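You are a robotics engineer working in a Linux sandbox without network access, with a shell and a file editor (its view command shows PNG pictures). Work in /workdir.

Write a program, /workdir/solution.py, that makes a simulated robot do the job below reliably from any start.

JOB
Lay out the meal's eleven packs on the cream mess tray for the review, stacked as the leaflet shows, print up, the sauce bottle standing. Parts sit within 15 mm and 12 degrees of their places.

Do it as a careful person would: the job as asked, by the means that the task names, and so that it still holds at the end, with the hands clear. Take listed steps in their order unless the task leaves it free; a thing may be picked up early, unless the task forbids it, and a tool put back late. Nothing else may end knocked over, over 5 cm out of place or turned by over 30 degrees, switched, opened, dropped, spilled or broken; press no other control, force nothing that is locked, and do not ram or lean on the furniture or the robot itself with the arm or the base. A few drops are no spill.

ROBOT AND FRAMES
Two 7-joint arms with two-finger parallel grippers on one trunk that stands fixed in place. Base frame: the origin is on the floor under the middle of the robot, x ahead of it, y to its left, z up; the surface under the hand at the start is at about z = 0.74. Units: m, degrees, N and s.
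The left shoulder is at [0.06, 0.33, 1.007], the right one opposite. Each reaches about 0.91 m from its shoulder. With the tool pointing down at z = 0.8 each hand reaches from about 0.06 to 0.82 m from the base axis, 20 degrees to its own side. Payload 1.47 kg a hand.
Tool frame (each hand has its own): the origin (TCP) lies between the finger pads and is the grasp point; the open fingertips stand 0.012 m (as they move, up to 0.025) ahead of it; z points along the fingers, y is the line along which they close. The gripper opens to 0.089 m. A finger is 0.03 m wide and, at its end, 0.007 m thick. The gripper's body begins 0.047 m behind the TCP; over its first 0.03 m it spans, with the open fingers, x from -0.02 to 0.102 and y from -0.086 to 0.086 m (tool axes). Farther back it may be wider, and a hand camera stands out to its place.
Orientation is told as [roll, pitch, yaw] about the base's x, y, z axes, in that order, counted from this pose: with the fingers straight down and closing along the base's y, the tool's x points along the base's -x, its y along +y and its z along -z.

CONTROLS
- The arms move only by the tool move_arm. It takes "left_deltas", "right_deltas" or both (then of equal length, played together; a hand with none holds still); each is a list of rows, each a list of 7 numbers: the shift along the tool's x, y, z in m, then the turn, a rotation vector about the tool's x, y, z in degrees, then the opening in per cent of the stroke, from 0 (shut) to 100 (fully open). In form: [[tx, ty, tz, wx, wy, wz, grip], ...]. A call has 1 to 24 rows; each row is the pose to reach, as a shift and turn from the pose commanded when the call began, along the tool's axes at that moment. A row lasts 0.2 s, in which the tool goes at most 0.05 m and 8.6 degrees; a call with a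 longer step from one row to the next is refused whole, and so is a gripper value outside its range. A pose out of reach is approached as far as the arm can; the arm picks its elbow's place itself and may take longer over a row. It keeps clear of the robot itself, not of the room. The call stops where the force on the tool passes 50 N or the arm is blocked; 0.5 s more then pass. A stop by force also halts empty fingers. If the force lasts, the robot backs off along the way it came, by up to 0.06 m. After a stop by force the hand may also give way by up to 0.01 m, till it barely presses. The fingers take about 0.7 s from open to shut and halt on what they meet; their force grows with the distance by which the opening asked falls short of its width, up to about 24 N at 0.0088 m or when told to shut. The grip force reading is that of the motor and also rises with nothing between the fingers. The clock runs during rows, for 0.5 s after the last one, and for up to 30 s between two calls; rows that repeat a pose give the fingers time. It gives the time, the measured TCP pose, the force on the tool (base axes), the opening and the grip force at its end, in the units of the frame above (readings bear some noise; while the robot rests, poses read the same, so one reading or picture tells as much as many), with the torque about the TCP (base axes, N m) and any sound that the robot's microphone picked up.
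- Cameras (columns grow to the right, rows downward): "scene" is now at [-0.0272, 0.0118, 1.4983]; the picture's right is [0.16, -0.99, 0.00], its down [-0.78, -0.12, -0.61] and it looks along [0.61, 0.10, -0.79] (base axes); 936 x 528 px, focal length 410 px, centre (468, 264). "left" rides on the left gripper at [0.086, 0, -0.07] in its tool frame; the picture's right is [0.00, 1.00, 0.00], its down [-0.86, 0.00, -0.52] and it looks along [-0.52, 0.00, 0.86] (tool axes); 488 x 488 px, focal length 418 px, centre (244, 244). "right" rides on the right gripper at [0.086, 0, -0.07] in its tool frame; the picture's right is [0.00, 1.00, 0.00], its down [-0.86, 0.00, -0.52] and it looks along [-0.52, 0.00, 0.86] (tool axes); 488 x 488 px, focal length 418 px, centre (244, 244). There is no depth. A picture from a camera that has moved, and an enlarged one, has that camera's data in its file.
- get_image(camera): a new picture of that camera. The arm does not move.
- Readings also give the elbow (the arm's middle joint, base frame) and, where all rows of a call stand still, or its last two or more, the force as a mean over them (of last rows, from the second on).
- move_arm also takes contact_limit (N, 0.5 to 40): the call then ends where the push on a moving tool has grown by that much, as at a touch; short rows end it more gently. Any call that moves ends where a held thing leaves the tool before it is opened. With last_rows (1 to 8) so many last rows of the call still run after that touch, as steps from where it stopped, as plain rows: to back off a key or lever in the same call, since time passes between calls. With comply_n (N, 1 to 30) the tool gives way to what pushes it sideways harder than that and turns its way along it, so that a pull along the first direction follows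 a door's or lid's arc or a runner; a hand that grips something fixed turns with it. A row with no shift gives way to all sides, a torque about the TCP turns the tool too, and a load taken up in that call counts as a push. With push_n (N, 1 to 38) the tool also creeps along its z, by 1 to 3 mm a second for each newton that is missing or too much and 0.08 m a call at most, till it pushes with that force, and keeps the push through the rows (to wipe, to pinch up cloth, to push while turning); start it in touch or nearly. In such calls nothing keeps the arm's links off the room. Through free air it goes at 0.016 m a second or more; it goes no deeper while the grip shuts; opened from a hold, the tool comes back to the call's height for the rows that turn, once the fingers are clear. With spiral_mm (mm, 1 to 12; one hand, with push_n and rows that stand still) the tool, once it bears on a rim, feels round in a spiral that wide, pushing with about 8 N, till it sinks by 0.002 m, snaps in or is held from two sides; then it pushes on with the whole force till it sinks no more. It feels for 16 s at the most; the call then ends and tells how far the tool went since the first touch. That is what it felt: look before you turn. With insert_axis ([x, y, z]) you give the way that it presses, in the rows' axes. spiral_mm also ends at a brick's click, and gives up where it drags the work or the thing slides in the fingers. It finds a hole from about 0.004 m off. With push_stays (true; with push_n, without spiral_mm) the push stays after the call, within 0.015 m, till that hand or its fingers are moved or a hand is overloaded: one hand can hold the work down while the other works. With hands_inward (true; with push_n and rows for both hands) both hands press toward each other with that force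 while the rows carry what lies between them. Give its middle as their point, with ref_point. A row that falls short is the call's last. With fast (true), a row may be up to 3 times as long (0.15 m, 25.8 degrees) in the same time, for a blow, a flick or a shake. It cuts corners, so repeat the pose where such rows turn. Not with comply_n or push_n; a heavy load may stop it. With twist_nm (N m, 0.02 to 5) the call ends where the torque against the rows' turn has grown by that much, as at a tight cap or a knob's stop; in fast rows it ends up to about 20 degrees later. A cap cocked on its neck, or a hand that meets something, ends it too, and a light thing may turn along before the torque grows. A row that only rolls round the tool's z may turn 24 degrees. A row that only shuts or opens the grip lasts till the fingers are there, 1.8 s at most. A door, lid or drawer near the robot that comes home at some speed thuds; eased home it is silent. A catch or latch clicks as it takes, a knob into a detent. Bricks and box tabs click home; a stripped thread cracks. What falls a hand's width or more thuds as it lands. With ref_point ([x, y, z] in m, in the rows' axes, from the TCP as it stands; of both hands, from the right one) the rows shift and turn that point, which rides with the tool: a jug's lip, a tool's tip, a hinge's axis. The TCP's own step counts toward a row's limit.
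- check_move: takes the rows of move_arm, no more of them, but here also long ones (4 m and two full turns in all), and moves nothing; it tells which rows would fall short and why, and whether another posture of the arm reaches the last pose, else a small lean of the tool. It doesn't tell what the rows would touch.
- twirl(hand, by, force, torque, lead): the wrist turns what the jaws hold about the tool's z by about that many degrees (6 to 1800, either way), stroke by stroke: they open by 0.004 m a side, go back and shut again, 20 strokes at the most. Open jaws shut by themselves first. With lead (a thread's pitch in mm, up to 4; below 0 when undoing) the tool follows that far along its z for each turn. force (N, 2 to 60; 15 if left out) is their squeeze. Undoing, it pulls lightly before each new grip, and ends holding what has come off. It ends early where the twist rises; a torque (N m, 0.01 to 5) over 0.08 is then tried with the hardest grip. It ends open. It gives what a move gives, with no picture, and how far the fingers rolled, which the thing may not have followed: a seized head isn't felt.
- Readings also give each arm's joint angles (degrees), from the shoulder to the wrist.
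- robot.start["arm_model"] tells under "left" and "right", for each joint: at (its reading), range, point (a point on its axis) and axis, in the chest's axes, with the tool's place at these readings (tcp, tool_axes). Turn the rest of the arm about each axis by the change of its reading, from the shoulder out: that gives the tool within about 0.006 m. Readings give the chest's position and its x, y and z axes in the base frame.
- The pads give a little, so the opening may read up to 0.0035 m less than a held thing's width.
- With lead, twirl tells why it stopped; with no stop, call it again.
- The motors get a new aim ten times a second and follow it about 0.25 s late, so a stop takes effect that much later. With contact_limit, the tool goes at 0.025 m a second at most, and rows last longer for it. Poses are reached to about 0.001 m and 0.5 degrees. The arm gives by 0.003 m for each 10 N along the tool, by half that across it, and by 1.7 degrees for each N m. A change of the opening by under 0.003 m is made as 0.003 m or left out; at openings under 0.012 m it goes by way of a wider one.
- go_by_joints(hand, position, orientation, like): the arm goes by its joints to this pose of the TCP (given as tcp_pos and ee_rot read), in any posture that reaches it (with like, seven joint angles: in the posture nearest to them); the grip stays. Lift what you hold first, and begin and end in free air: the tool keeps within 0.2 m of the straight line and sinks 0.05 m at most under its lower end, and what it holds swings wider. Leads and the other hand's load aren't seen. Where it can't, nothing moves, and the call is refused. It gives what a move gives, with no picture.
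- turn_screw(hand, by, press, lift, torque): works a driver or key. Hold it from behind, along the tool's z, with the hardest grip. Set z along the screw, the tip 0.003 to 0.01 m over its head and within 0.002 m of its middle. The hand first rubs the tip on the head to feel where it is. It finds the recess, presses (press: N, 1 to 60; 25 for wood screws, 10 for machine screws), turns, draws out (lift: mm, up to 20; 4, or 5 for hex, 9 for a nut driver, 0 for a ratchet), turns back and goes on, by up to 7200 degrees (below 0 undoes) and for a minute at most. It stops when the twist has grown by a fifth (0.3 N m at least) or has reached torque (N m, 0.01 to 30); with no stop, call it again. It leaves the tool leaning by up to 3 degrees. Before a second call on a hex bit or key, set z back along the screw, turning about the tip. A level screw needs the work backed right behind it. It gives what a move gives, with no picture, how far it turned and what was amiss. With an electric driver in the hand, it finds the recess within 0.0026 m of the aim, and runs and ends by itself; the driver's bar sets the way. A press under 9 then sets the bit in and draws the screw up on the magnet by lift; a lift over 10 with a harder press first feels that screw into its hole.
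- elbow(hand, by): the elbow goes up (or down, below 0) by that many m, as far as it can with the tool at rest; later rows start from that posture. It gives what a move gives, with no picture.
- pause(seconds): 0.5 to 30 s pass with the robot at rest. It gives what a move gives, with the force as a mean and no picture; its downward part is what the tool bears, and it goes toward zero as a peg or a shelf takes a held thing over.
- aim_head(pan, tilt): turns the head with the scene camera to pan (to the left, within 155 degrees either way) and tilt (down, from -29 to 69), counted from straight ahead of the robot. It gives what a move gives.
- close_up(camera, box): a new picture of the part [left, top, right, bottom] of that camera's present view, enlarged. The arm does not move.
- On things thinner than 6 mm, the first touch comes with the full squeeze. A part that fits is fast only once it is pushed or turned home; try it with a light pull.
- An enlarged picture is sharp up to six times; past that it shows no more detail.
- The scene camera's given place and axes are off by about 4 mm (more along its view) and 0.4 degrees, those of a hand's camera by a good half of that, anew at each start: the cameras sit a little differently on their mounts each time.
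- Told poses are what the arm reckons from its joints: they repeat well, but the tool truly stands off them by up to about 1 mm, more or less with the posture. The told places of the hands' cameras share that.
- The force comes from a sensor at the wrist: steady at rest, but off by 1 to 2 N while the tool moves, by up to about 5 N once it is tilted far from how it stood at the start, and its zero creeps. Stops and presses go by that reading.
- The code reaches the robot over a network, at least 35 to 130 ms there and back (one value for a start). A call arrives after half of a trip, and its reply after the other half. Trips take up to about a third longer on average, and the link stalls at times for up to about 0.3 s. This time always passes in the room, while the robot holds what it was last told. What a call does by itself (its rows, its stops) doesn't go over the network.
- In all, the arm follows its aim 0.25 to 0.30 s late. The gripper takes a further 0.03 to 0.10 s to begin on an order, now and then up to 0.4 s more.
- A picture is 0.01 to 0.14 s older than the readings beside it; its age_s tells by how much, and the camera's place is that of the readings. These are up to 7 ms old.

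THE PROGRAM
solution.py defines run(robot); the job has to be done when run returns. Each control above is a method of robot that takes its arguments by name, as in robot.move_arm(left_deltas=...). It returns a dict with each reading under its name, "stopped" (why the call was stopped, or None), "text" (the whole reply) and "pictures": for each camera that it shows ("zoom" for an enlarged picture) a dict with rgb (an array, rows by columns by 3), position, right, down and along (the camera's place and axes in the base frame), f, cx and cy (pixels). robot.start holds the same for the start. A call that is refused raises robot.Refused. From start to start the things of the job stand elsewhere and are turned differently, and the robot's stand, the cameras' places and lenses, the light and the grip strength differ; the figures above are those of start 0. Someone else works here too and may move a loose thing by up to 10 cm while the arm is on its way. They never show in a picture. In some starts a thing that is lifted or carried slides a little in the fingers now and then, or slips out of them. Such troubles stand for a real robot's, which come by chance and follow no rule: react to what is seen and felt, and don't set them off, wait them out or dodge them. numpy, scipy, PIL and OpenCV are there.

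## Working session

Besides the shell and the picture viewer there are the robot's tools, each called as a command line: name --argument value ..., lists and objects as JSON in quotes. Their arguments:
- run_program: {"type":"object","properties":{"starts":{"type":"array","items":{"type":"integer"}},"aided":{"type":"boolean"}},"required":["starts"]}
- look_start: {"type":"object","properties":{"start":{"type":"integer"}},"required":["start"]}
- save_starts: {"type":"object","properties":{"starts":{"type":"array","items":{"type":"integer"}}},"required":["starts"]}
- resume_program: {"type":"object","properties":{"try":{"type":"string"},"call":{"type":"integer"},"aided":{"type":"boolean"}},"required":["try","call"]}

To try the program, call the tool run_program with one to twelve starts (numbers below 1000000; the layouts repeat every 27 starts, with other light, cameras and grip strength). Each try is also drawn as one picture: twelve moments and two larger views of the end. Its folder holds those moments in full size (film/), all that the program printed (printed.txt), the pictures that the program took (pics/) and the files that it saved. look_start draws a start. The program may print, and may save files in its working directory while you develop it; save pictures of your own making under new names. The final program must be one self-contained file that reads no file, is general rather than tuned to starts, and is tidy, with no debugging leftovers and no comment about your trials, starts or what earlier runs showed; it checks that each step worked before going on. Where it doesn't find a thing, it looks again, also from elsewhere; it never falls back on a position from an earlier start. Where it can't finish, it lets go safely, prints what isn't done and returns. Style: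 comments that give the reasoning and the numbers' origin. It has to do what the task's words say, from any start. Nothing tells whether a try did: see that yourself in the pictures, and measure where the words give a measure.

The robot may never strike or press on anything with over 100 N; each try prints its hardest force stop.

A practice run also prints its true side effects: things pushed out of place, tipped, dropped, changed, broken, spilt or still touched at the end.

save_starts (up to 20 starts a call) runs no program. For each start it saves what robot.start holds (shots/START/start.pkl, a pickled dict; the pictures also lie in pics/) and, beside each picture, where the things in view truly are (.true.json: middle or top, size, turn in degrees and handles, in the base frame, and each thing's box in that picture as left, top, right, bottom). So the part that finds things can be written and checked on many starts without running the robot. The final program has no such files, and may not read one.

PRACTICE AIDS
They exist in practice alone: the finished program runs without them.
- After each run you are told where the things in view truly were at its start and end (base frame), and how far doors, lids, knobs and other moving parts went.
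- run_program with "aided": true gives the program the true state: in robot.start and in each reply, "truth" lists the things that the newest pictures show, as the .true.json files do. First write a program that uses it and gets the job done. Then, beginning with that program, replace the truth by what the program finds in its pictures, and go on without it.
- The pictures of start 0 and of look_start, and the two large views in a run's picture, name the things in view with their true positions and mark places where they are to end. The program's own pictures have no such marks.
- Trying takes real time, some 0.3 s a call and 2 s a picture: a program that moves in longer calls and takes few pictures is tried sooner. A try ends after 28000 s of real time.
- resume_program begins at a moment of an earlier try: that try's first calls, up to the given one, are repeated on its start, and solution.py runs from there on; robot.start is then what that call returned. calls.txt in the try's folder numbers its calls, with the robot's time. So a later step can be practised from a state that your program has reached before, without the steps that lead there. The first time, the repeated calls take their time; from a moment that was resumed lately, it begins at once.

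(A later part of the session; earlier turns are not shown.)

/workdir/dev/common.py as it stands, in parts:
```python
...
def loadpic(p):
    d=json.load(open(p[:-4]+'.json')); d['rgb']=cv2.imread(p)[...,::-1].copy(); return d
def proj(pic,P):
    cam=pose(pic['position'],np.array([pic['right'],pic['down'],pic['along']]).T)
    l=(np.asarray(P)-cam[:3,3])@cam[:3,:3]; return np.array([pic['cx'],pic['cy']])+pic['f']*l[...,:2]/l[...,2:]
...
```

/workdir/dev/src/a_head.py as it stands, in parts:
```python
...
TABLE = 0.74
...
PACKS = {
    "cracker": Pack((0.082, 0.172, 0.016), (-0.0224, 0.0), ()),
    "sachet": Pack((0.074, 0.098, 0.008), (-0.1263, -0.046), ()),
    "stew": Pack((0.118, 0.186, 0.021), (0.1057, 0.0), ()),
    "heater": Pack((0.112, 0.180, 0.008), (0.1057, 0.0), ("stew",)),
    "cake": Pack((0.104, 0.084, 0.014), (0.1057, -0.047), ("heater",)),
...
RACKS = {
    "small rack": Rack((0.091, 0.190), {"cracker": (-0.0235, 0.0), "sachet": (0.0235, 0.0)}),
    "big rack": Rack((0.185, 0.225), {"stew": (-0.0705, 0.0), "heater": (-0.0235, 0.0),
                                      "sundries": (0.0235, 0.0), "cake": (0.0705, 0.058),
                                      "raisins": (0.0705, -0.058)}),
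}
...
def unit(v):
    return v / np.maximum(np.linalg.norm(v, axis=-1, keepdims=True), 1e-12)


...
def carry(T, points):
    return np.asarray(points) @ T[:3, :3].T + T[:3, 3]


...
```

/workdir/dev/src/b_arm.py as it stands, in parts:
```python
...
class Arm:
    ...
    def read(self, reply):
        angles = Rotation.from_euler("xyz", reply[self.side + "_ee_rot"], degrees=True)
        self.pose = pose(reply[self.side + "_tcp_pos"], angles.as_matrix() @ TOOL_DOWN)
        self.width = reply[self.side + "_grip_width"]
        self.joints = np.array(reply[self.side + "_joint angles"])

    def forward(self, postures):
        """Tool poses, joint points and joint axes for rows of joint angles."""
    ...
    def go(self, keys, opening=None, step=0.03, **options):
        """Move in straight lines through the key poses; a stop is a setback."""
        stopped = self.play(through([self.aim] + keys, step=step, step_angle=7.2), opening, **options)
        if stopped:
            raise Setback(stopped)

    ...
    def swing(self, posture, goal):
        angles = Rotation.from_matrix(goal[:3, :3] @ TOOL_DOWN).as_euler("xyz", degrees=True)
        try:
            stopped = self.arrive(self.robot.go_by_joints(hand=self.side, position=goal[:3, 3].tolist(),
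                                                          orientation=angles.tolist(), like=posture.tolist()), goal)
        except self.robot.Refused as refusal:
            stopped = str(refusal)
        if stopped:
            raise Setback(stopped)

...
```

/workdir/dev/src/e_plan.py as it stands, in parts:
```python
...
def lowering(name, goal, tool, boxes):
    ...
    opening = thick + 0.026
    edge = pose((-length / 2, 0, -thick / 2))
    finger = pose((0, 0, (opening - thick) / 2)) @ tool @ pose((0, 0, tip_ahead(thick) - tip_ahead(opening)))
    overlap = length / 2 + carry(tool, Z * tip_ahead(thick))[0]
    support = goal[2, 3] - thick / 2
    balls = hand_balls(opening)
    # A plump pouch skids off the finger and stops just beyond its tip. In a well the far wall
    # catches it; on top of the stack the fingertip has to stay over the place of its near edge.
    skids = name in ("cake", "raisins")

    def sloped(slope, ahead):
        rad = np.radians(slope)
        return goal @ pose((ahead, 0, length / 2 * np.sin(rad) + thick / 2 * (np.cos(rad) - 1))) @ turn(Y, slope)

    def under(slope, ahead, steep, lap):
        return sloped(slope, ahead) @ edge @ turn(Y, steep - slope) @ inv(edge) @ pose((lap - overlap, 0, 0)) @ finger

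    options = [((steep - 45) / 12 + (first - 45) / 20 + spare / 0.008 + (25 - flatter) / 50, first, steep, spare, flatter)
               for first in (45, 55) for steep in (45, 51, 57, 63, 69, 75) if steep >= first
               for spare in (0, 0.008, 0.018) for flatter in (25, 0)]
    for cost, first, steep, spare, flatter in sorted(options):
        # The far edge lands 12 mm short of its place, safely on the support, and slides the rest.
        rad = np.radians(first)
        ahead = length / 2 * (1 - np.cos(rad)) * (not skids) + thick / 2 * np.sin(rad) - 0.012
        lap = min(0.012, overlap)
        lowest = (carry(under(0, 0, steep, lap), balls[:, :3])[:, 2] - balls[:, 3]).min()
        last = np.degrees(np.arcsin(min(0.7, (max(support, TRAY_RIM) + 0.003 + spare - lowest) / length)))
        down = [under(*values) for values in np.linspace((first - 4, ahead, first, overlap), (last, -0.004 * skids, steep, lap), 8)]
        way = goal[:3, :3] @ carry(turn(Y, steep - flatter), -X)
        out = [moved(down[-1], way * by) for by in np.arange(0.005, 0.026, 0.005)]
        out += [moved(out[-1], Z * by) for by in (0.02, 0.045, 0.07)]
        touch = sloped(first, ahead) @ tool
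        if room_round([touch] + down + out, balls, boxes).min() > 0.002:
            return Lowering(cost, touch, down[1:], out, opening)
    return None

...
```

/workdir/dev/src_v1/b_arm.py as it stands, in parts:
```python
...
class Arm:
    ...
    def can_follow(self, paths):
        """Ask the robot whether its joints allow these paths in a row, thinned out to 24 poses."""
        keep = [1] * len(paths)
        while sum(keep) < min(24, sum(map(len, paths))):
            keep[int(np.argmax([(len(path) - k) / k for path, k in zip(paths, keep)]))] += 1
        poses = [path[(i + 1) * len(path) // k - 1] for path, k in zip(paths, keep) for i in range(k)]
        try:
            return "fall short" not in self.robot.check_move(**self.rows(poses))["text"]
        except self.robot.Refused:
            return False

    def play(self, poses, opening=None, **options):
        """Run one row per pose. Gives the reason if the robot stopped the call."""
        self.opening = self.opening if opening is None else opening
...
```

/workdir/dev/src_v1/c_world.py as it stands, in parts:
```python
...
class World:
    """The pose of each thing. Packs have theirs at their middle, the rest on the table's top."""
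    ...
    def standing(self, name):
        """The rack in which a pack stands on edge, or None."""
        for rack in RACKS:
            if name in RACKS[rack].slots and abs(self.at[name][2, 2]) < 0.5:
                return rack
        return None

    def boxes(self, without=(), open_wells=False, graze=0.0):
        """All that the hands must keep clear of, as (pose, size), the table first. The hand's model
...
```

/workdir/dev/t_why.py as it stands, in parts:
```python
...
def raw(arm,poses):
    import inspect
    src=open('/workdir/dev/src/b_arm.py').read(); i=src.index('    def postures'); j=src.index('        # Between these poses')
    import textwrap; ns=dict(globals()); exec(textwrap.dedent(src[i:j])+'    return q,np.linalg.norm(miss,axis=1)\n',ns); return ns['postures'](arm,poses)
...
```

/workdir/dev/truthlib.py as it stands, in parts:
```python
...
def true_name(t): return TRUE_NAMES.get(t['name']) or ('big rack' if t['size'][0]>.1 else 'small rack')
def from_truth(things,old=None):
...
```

```bash
cd /workdir/dev; python3 - <<'E'
s=open('src/e_plan.py').read()
s=s.replace('skids = name in ("cake", "raisins")','skids = name in ("cake", "raisins", "sundries")')
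s=s.replace("ahead = length / 2 * (1 - np.cos(rad)) * (not skids) + thick / 2 * np.sin(rad) - 0.012","ahead = (0.005 if skids else length / 2 * (1 - np.cos(rad))) + thick / 2 * np.sin(rad) - 0.012").replace("(last, -0.004 * skids, steep, lap)","(last, 0, steep, lap)")
open('src/e_plan.py','w').write(s)
s=open('src/b_arm.py').read()
s=s.replace('''        except self.robot.Refused as refusal:
            stopped = str(refusal)
        if stopped:
''','''        except self.robot.Refused:
            # The robot's own search misses some postures; rows along the same arc get there too.
            return self.go([*self.forward(np.linspace(self.joints, posture, 16))[0][1:-1], goal])
        if stopped:
''')
open('src/b_arm.py','w').write(s)
E
cat >> common.py <<'E'
def shots(d):
    """pictures of a run with their truth: dicts with pic, at (true poses), tag, cam, hands"""
    S=pickle.load(open(d+'/shots.pkl','rb')); F=[f for f in sorted(glob.glob(d+'/pics/*.png'),key=lambda f:int(os.path.basename(f).split('_')[0])) if not os.path.basename(f).startswith('000')]
    assert len(S)==len(F),(len(S),len(F))
    for s,f in zip(S,F):
        s['file']=f; s['true']=from_truth(s['truth'],s['at']) if s['truth'] else None; s['seen']={true_name(t) for t in s['truth'] or []}
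    return S
def mosaic(ims,cols,name='m',fx=1):
    h=max(i.shape[0] for i in ims); w=max(i.shape[1] for i in ims)
    ims=[cv2.copyMakeBorder(i,0,h-i.shape[0],0,w-i.shape[1],0) for i in ims]; ims+=[ims[0]*0]*(-len(ims)%cols)
    m=np.vstack([np.hstack(ims[i:i+cols]) for i in range(0,len(ims),cols)])
    cv2.imwrite(f'/workdir/dev/v/{name}.png',cv2.resize(m,None,fx=fx,fy=fx,interpolation=cv2.INTER_AREA))
E
python3 - <<'E'
exec(open('/workdir/dev/common.py').read())
ims=[]
for s in (32,41,62,73):
    S=shots(f'/workdir/runs/018_start{s}'); ims.append(cv2.imread([x for x in S if x['cam']=='zoom'][0]['file']))
mosaic(ims,2,fx=.85)
S=shots('/workdir/runs/018_start41'); ims=[cv2.imread(x['file']) for x in S if x['cam'] in('left','right')]
mosaic(ims,6,'h',fx=.55); print([x['tag'] for x in S if x['cam'] in('left','right')])
E
```

```text
['tray', 'tray', 'lay cracker', 'lay sachet', 'lay stew', 'lay heater', 'lay cake', 'slide cake', 'lay raisins', 'slide raisins', 'lay sundries', 'slide sundries', 'set_down matches', 'set_down mints', 'set_down jam', 'set_down jam', 'set_down bottle']
```

View /workdir/dev/v/m.png

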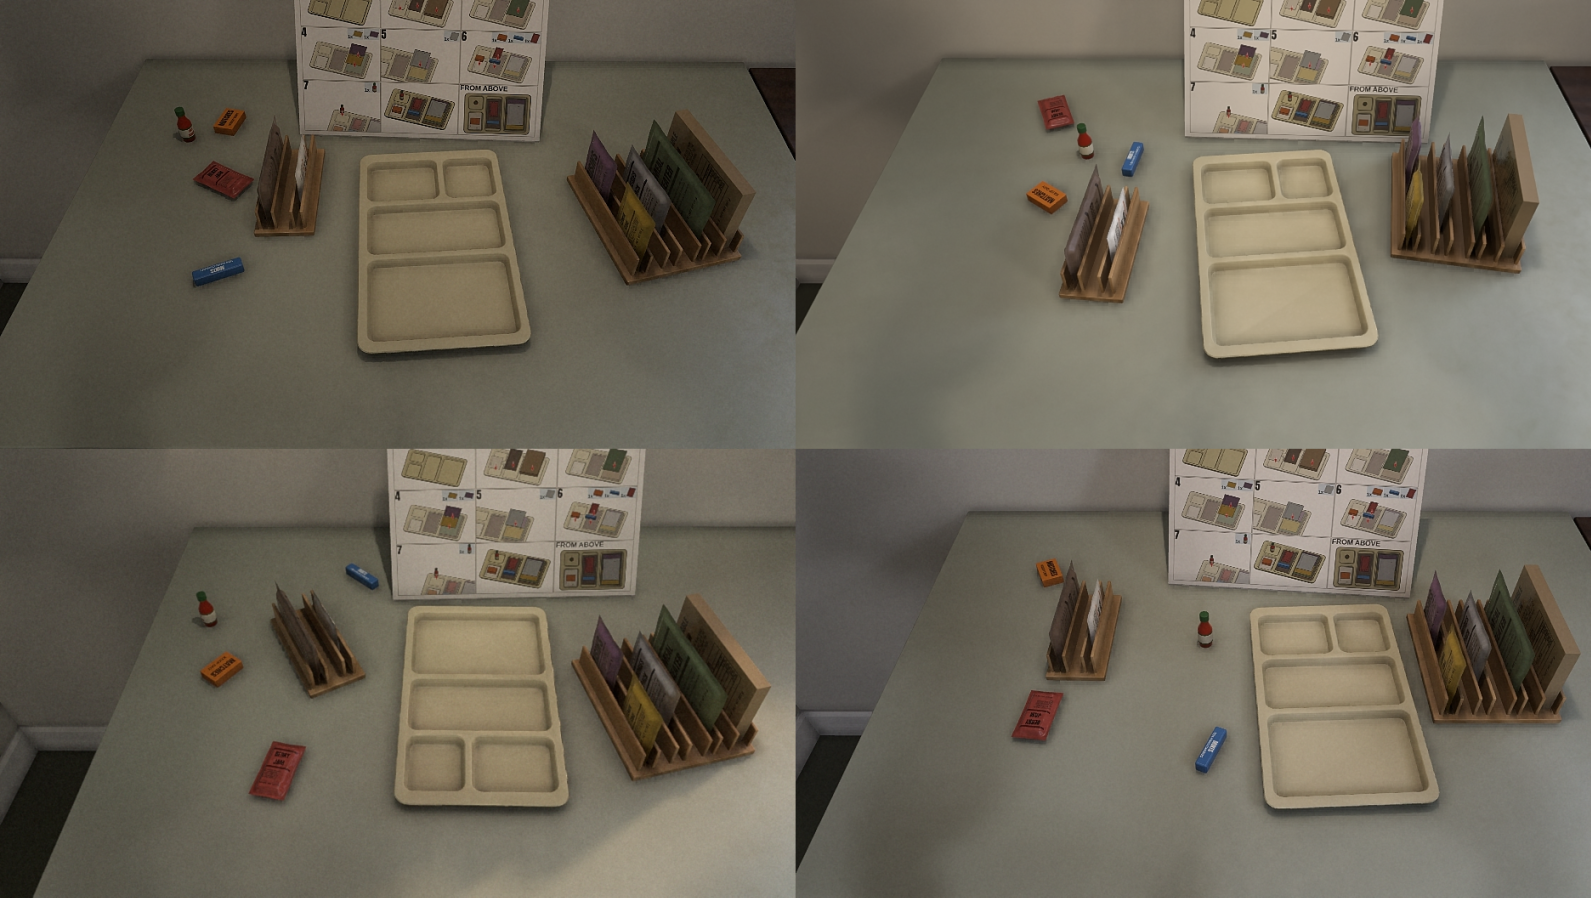

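View /workdir/dev/v/h.png

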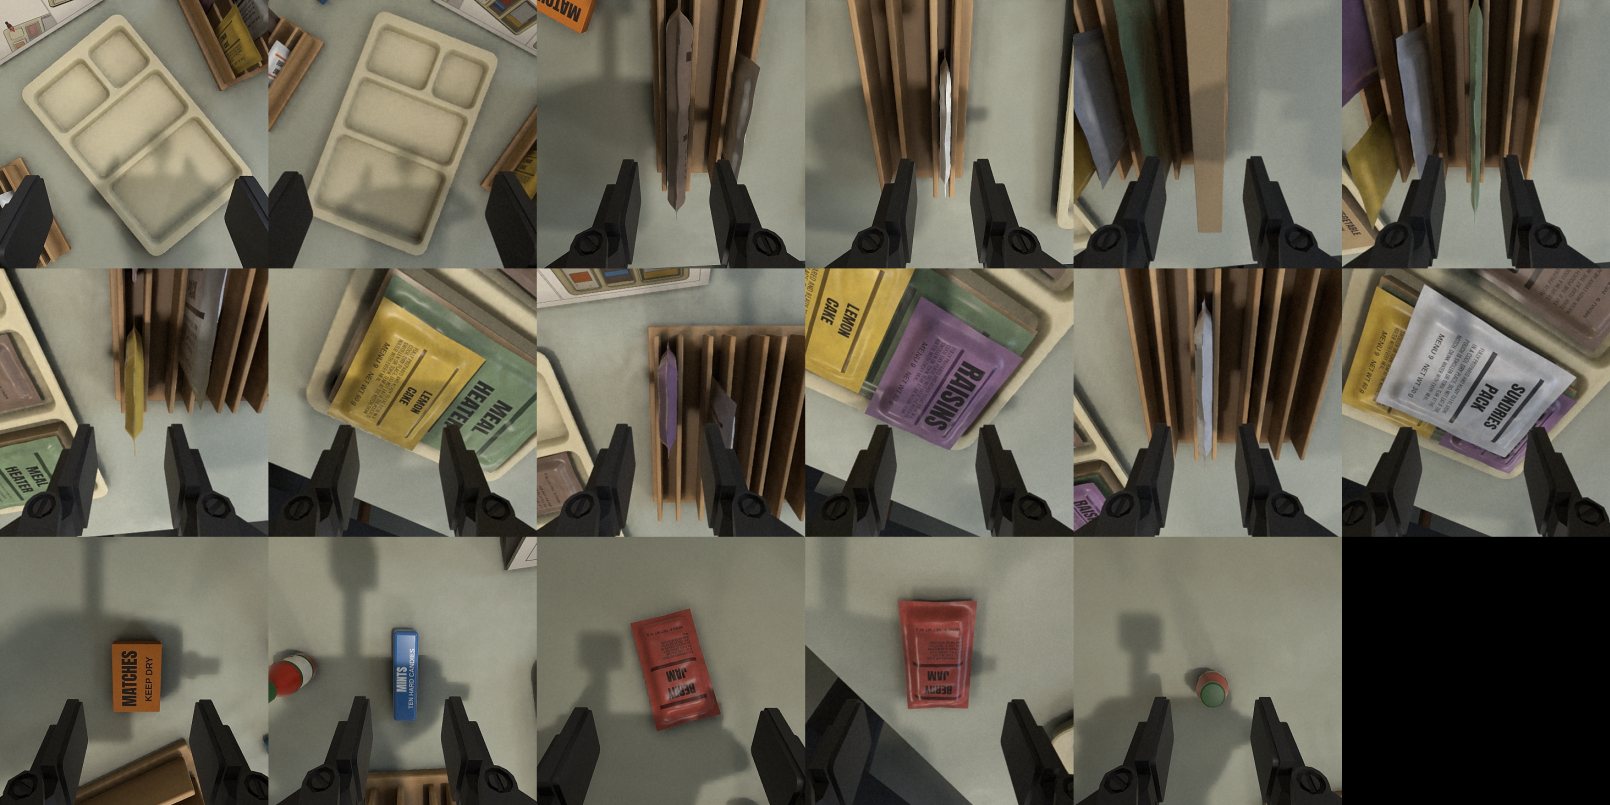

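```bash
cd /workdir/dev; python3 - <<'E'
exec(open('/workdir/dev/common.py').read())
S=shots('/workdir/runs/018_start41'); print(S[3]['truth'][0]); print(S[3]['truth'][5])
ims=[]
for s,tags in ((32,('lay stew','lay sundries','set_down bottle')),(62,('lay sachet','lay raisins','set_down bottle')),(74,('lay cracker','lay heater','lay sundries'))):
    S=shots(f'/workdir/runs/018_start{s}')
    for t in tags:
        z=[x for x in S if x['tag']==t and x['cam']=='zoom']; ims.append(cv2.imread(z[-1 if s!=74 else 0]['file']))
mosaic(ims,3,fx=.58)
print(len(glob.glob('/workdir/runs/01[458]*/pics/*.png')))
E
```

```text
{'name': 'mess tray', 'centre': [0.613, -0.053, 0.749], 'size': [0.38, 0.23, 0.018], 'yaw': -175.0, 'tilt': 0, 'foot_top_z': [0.74, 0.758]}
{'name': 'sundries pack', 'centre': [0.693, -0.309, 0.798], 'size': [0.096, 0.124, 0.012], 'yaw': -100.0, 'tilt': 90, 'foot_top_z': [0.75, 0.846]}
1007
```

View /workdir/dev/v/m.png

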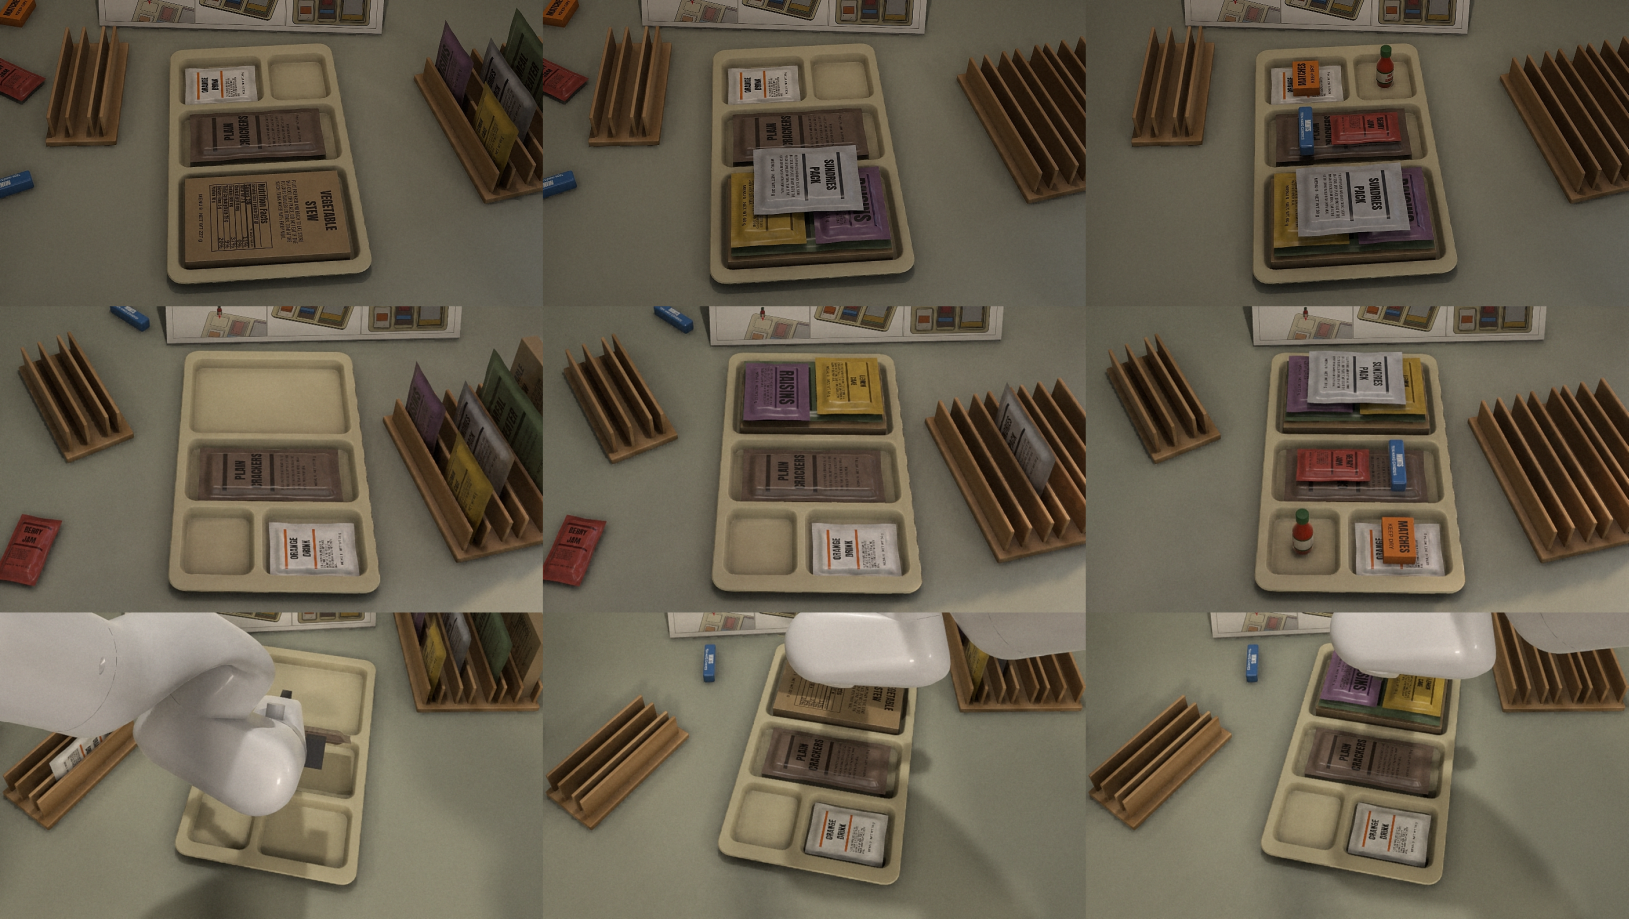

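```bash
cd /workdir/dev; cat > t_col.py <<'E'
exec(open('/workdir/dev/common.py').read())
rng=np.random.default_rng(0)
def blocked(eye,P,boxes):
    hid=np.zeros(len(P),bool)
    for T,size in boxes:
        o=(eye-T[:3,3])@T[:3,:3]; d=(P-eye)@T[:3,:3]; h=np.array(size)/2
        with np.errstate(all='ignore'): a,b=(-h-o)/d,(h-o)/d
        lo,hi=np.minimum(a,b).max(1),np.maximum(a,b).min(1); hid|=(lo<hi)&(lo<.999)&(hi>0)
    return hid
out=[]
for d in sorted(glob.glob('/workdir/runs/01[458]_*')):
    S=shots(d); ref={}
    for i,s in enumerate(S):
        if not s['true'] or 'leaflet' not in s['true'] or s['cam']=='scene': continue
        hand=s['cam']!='zoom'
        if not hand and max(abs(s['hands'][h][0][1]) <.5 for h in s['hands']): continue
        pic=loadpic(s['file']); w=World(); w.at=s['true']; eye=np.array(pic['position']); H,W=pic['rgb'].shape[:2]
        F=np.log(cv2.GaussianBlur(pic['rgb'].astype(np.float32),(0,0),1.2)+2)
        def samp(P,without):
            B=[(T,np.add(sz,(.012,.012,.002))) for T,sz in w.boxes(without=without)[1:]]
            uv=proj(pic,P); ok=(uv>2).all(1)&(uv<(W-2,(H-2) if not hand else 270)).all(1)&~blocked(eye,P,B)&((P-eye)@pic['along']>0)
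            uv=uv[ok].astype(int); return F[uv[:,1],uv[:,0]]
        lf=w.at['leaflet'][0,3]
        P=np.c_[rng.uniform(lf-.45,lf+.05,3000),rng.uniform(-.45,.5,3000),np.full(3000,TABLE)]
        t=samp(P,()); got={'table':t}
        if s['cam'] not in ref and len(t)>30: ref[s['cam']]=np.median(t,0)
        for n in PACKS:
            if n not in s['seen'] or n=='bottle': continue
            sz=np.array(PACKS[n].size); q=np.c_[rng.uniform(-.3,.3,(150,2))*sz[:2],np.full(150,sz[2]/2)]
            P=carry(w.at[n],q)
            if unit(eye-P[0])@w.at[n][:3,2]>.25: got[n+('^' if w.standing(n) else '')]=samp(P[P[:,2]>(.795 if w.standing(n) else 0)],(n,'tray')+PACKS[n].on if not w.standing(n) else (n,w.standing(n)))
        q=np.c_[rng.uniform(-.165,.165,300),rng.uniform(-.09,.09,300),np.full(300,.003)]; got['tray']=samp(carry(w.at['tray'],q),('tray',))
        for r in RACKS:
            q=np.c_[rng.uniform(-.35,.35,(150,2))*RACKS[r].size,np.full(150,.03)]; got['wood'+r[0]]=samp(carry(w.at[r],q),(r,))
        for k,v in got.items():
            if len(v)>8: out.append((d[-7:],s['cam'],k,v[:100],np.median(t,0) if len(t)>30 else None))
    for i,o in enumerate(out):
        if o[0]==d[-7:] and len(o)==5: out[i]=o+(ref.get(o[1]),)
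pickle.dump(out,open('/tmp/col.pkl','wb'))
E
python3 t_col.py; python3 - <<'E'
exec(open('/workdir/dev/common.py').read())
out=pickle.load(open('/tmp/col.pkl','rb'))
def feat(v): return np.stack([v[...,0]-v[...,1],v[...,2]-v[...,1],v.mean(-1)],-1)
names=sorted({o[2] for o in out}); K=260
im=np.full((760,1500,3),255,np.uint8); im2=im.copy()
for n in names:
    V=np.concatenate([feat(o[3]-o[5]) for o in out if o[2]==n and o[5] is not None]); M=np.array([np.median(feat(o[3]-o[5]),0) for o in out if o[2]==n and o[5] is not None])
    print('%-10s'%n,len(M),'med',np.median(V,0).round(2),'p10',np.percentile(V,10,0).round(2),'p90',np.percentile(V,90,0).round(2),'sd of medians',M.std(0).round(2))
    col=np.clip(np.exp(np.median(np.concatenate([o[3] for o in out if o[2]==n]),0))[::-1]*1.6,0,220).tolist()
    for v in V[::max(1,len(V)//1500)]: cv2.circle(im,(int(480+v[0]*500),int(280-v[1]*280)),1,col,-1)
    m=np.median(V,0); cv2.putText(im2,n,(int(480+m[0]*500),int(280-m[1]*280)),0,.45,(0,0,0),1)
cv2.imwrite('/workdir/dev/v/m.png',np.minimum(im,im2))
for d in sorted({o[0] for o in out}):
    print(d,*[(c[0],feat([o for o in out if o[0]==d and o[1]==c][0][5]).round(2).tolist(),np.std([feat(o[4]) for o in out if o[0]==d and o[1]==c and o[4] is not None],0).round(2).tolist()) for c in('zoom','left')])
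E
```

```text
cake       278 med [ 0.18 -0.59 -0.23] p10 [ 0.16 -0.7  -0.57] p90 [ 0.21 -0.45 -0.06] sd of medians [0.01 0.07 0.15]
cake^      129 med [ 0.2  -0.57 -0.75] p10 [ 0.17 -0.71 -1.14] p90 [ 0.25 -0.45 -0.56] sd of medians [0.02 0.07 0.1 ]
cracker    425 med [ 0.17 -0.02 -0.44] p10 [ 0.15 -0.04 -0.9 ] p90 [ 0.19  0.   -0.29] sd of medians [0.01 0.01 0.11]
cracker^   13 med [ 0.21 -0.09 -0.97] p10 [ 0.15 -0.19 -1.39] p90 [ 0.27  0.01 -0.57] sd of medians [0.03 0.06 0.21]
heater     125 med [-0.11 -0.14 -0.3 ] p10 [-0.13 -0.17 -0.82] p90 [-0.06 -0.08 -0.16] sd of medians [0.01 0.03 0.11]
heater^    97 med [-0.02 -0.23 -1.2 ] p10 [-0.09 -0.31 -1.62] p90 [ 0.11 -0.18 -0.93] sd of medians [0.06 0.03 0.12]
jam        451 med [ 0.73 -0.03 -0.74] p10 [ 0.59 -0.07 -1.07] p90 [ 0.8   0.02 -0.43] sd of medians [0.04 0.03 0.16]
matches    430 med [ 0.55 -0.66 -0.62] p10 [ 0.45 -0.87 -1.06] p90 [ 0.6  -0.34 -0.24] sd of medians [0.03 0.13 0.24]
mints      527 med [-0.18  0.32 -0.18] p10 [-0.47  0.15 -0.48] p90 [-0.04  0.52  0.22] sd of medians [0.09 0.07 0.17]
raisins    129 med [ 0.24  0.31 -0.44] p10 [ 0.16  0.2  -1.  ] p90 [ 0.27  0.36 -0.23] sd of medians [0.06 0.05 0.16]
raisins^   175 med [ 0.2   0.08 -0.79] p10 [ 0.04 -0.01 -1.07] p90 [ 0.25  0.21 -0.2 ] sd of medians [0.06 0.07 0.19]
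sachet     401 med [0.03 0.08 0.31] p10 [ 0.02 -0.04 -0.13] p90 [0.22 0.1  0.48] sd of medians [0.06 0.05 0.14]
sachet^    16 med [0.04 0.06 0.13] p10 [ 0.01 -0.   -0.31] p90 [0.12 0.1  0.39] sd of medians [0.02 0.03 0.19]
stew       26 med [ 0.17 -0.16 -0.22] p10 [ 0.16 -0.19 -0.5 ] p90 [ 0.19 -0.11 -0.05] sd of medians [0.01 0.02 0.06]
stew^      69 med [ 0.19 -0.34 -1.3 ] p10 [ 0.14 -0.42 -1.56] p90 [ 0.26 -0.25 -1.01] sd of medians [0.03 0.04 0.11]
sundries   217 med [0.01 0.13 0.16] p10 [-0.    0.11 -0.39] p90 [0.02 0.15 0.32] sd of medians [0.01 0.01 0.09]
sundries^  226 med [ 0.11  0.02 -0.77] p10 [ 0.05 -0.07 -1.27] p90 [ 0.19  0.07 -0.42] sd of medians [0.04 0.03 0.21]
table      755 med [-0.    0.    0.01] p10 [-0.02 -0.02 -0.24] p90 [0.02 0.03 0.18] sd of medians [0.01 0.02 0.16]
tray       569 med [ 0.06 -0.09  0.19] p10 [ 0.05 -0.12 -0.08] p90 [ 0.08 -0.06  0.31] sd of medians [0.01 0.02 0.09]
woodb      546 med [ 0.32 -0.37 -1.13] p10 [ 0.22 -0.55 -1.55] p90 [ 0.42 -0.17 -0.22] sd of medians [0.04 0.08 0.23]
woods      483 med [ 0.27 -0.29 -0.85] p10 [ 0.22 -0.45 -1.46] p90 [ 0.34 -0.21 -0.22] sd of medians [0.03 0.05 0.25]
_start1 ('z', [0.009999999776482582, -0.15000000596046448, 4.679999828338623], [0.0, 0.0, 0.019999999552965164]) ('l', [0.019999999552965164, -0.15000000596046448, 4.730000019073486], [0.0, 0.009999999776482582, 0.17000000178813934])
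_start5 ('z', [-0.09000000357627869, -0.10999999940395355, 4.71999979019165], [0.0, 0.0, 0.029999999329447746]) ('l', [-0.019999999552965164, -0.1899999976158142, 3.7799999713897705], [0.019999999552965164, 0.029999999329447746, 0.38999998569488525])
_start8 ('z', [0.019999999552965164, -0.18000000715255737, 4.739999771118164], [0.0, 0.009999999776482582, 0.029999999329447746]) ('l', [0.029999999329447746, -0.18000000715255737, 4.769999980926514], [0.009999999776482582, 0.009999999776482582, 0.05000000074505806])
_start9 ('z', [0.029999999329447746, -0.14000000059604645, 4.639999866485596], [0.0, 0.009999999776482582, 0.029999999329447746]) ('l', [0.03999999910593033, -0.17000000178813934, 4.340000152587891], [0.009999999776482582, 0.009999999776482582, 0.10999999940395355])
start19 ('z', [0.0, -0.15000000596046448, 4.539999961853027], [0.0, 0.0, 0.05000000074505806]) ('l', [0.009999999776482582, -0.23000000417232513, 4.119999885559082], [0.009999999776482582, 0.019999999552965164, 0.23999999463558197])
start32 ('z', [0.05999999865889549, -0.1899999976158142, 4.449999809265137], [0.0, 0.0, 0.029999999329447746]) ('l', [0.05999999865889549, -0.18000000715255737, 4.869999885559082], [0.009999999776482582, 0.009999999776482582, 0.07000000029802322])
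start33 ('z', [0.029999999329447746, -0.15000000596046448, 4.460000038146973], [0.0, 0.0, 0.009999999776482582]) ('l', [0.029999999329447746, -0.14000000059604645, 4.71999979019165], [0.009999999776482582, 0.009999999776482582, 0.10999999940395355])
start38 ('z', [-0.019999999552965164, -0.10999999940395355, 4.840000152587891], [0.0, 0.0, 0.029999999329447746]) ('l', [-0.05999999865889549, -0.09000000357627869, 5.03000020980835], [0.009999999776482582, 0.009999999776482582, 0.15000000596046448])
start41 ('z', [0.029999999329447746, -0.14000000059604645, 4.760000228881836], [0.0, 0.009999999776482582, 0.05000000074505806]) ('l', [-0.009999999776482582, -0.10999999940395355, 4.920000076293945], [0.019999999552965164, 0.019999999552965164, 0.15000000596046448])
start58 ('z', [0.009999999776482582, -0.14000000059604645, 4.949999809265137], [0.0, 0.0, 0.019999999552965164]) ('l', [-0.029999999329447746, -0.10999999940395355, 4.880000114440918], [0.009999999776482582, 0.019999999552965164, 0.30000001192092896])
start62 ('z', [0.03999999910593033, -0.1599999964237213, 4.570000171661377], [0.0, 0.0, 0.029999999329447746]) ('l', [0.03999999910593033, -0.1899999976158142, 4.579999923706055], [0.0, 0.009999999776482582, 0.03999999910593033])
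start73 ('z', [0.029999999329447746, -0.14000000059604645, 4.710000038146973], [0.0, 0.009999999776482582, 0.029999999329447746]) ('l', [0.1599999964237213, -0.1599999964237213, 5.0], [0.009999999776482582, 0.019999999552965164, 0.05000000074505806])
start74 ('z', [0.029999999329447746, -0.17000000178813934, 4.769999980926514], [0.0, 0.0, 0.019999999552965164]) ('l', [-0.009999999776482582, -0.15000000596046448, 4.860000133514404], [0.0, 0.009999999776482582, 0.14000000059604645])
```

View /workdir/dev/v/m.png

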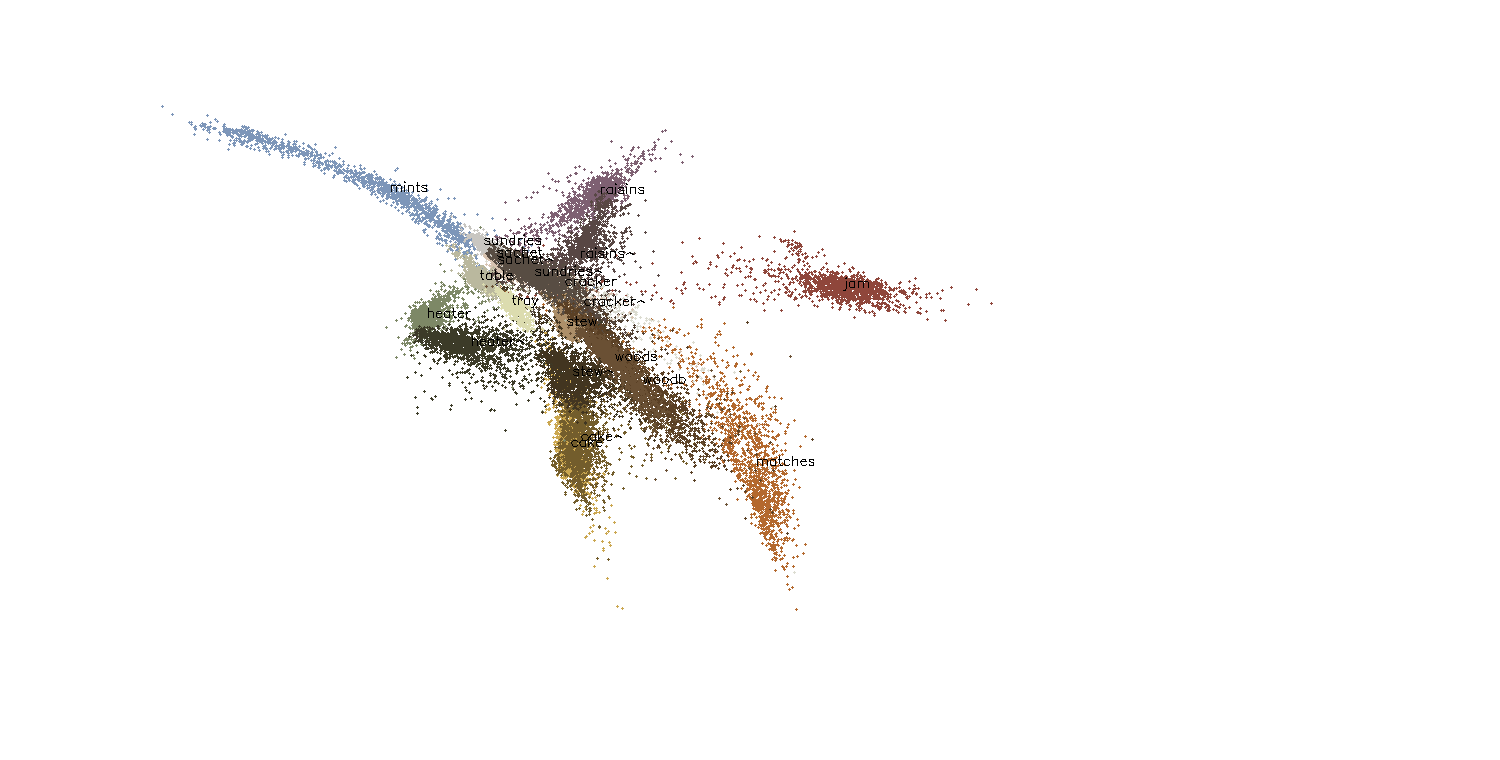

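```bash
cd /workdir/dev; python3 - <<'E'
exec(open('/workdir/dev/common.py').read())
ims=[]
for s in (32,41,62,74,58,73):
    S=shots(f'/workdir/runs/018_start{s}'); x=S[-1]; pic=loadpic(x['file']); T=x['true']['bottle']; eye=np.array(pic['position'])
    uv=proj(pic,T[:3,3]).astype(int); c=cv2.resize(pic['rgb'][max(0,uv[1]-60):uv[1]+60,uv[0]-40:uv[0]+40,::-1],None,fx=3,fy=3,interpolation=cv2.INTER_CUBIC); ims.append(c)
    F=np.log(cv2.GaussianBlur(pic['rgb'].astype(np.float32),(0,0),1)+2); tint=np.stack([F[...,0]-F[...,1],F[...,2]-F[...,1]],-1); tint-=np.median(tint[-60:].reshape(-1,2),0)
    t=tint[max(0,uv[1]-60):uv[1]+60,uv[0]-20:uv[0]+20].reshape(-1,2); red=t[t[:,0]>.55]; gr=t[t[:,0]<-.2]
    print(s,'scale %.2f mm/px elev %.0f'%(1e3*np.linalg.norm(eye-T[:3,3])/pic['f'],np.degrees(np.arcsin(unit(eye-T[:3,3])[2]))),'red',np.percentile(red,(10,50,90),0).round(2).tolist(),'green',np.percentile(gr,(10,50,90),0).round(2).tolist())
    for z in np.arange(-.0325,.033,.013):
        p=(proj(pic,T[:3,3]+Z*z)-uv+(40,min(60,uv[1])))*3; cv2.line(c,(0,int(p[1])),(25,int(p[1])),(0,0,255),1)
mosaic(ims,6)
E
```

```text
32 scale 0.79 mm/px elev 43 red [[0.64, -0.52], [1.06, -0.41], [1.21, -0.25]] green [[-0.43, -0.53], [-0.37, -0.47], [-0.27, -0.4]]
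41 scale 0.80 mm/px elev 43 red [[0.65, -0.41], [1.02, -0.32], [1.15, -0.21]] green [[-0.42, -0.49], [-0.35, -0.42], [-0.25, -0.36]]
62 scale 0.65 mm/px elev 55 red [[0.65, -0.53], [1.05, -0.41], [1.19, -0.24]] green [[-0.4, -0.48], [-0.34, -0.34], [-0.27, -0.26]]
74 scale 0.76 mm/px elev 60 red [[0.67, -0.54], [1.03, -0.41], [1.21, -0.27]] green [[-0.35, -0.47], [-0.3, -0.27], [-0.25, -0.18]]
58 scale 0.79 mm/px elev 54 red [[0.68, -0.38], [1.0, -0.32], [1.13, -0.26]] green [[-0.4, -0.46], [-0.34, -0.36], [-0.25, -0.3]]
73 scale 0.80 mm/px elev 43 red [[0.66, -0.53], [1.04, -0.37], [1.2, -0.23]] green [[-0.42, -0.47], [-0.35, -0.44], [-0.26, -0.39]]
```

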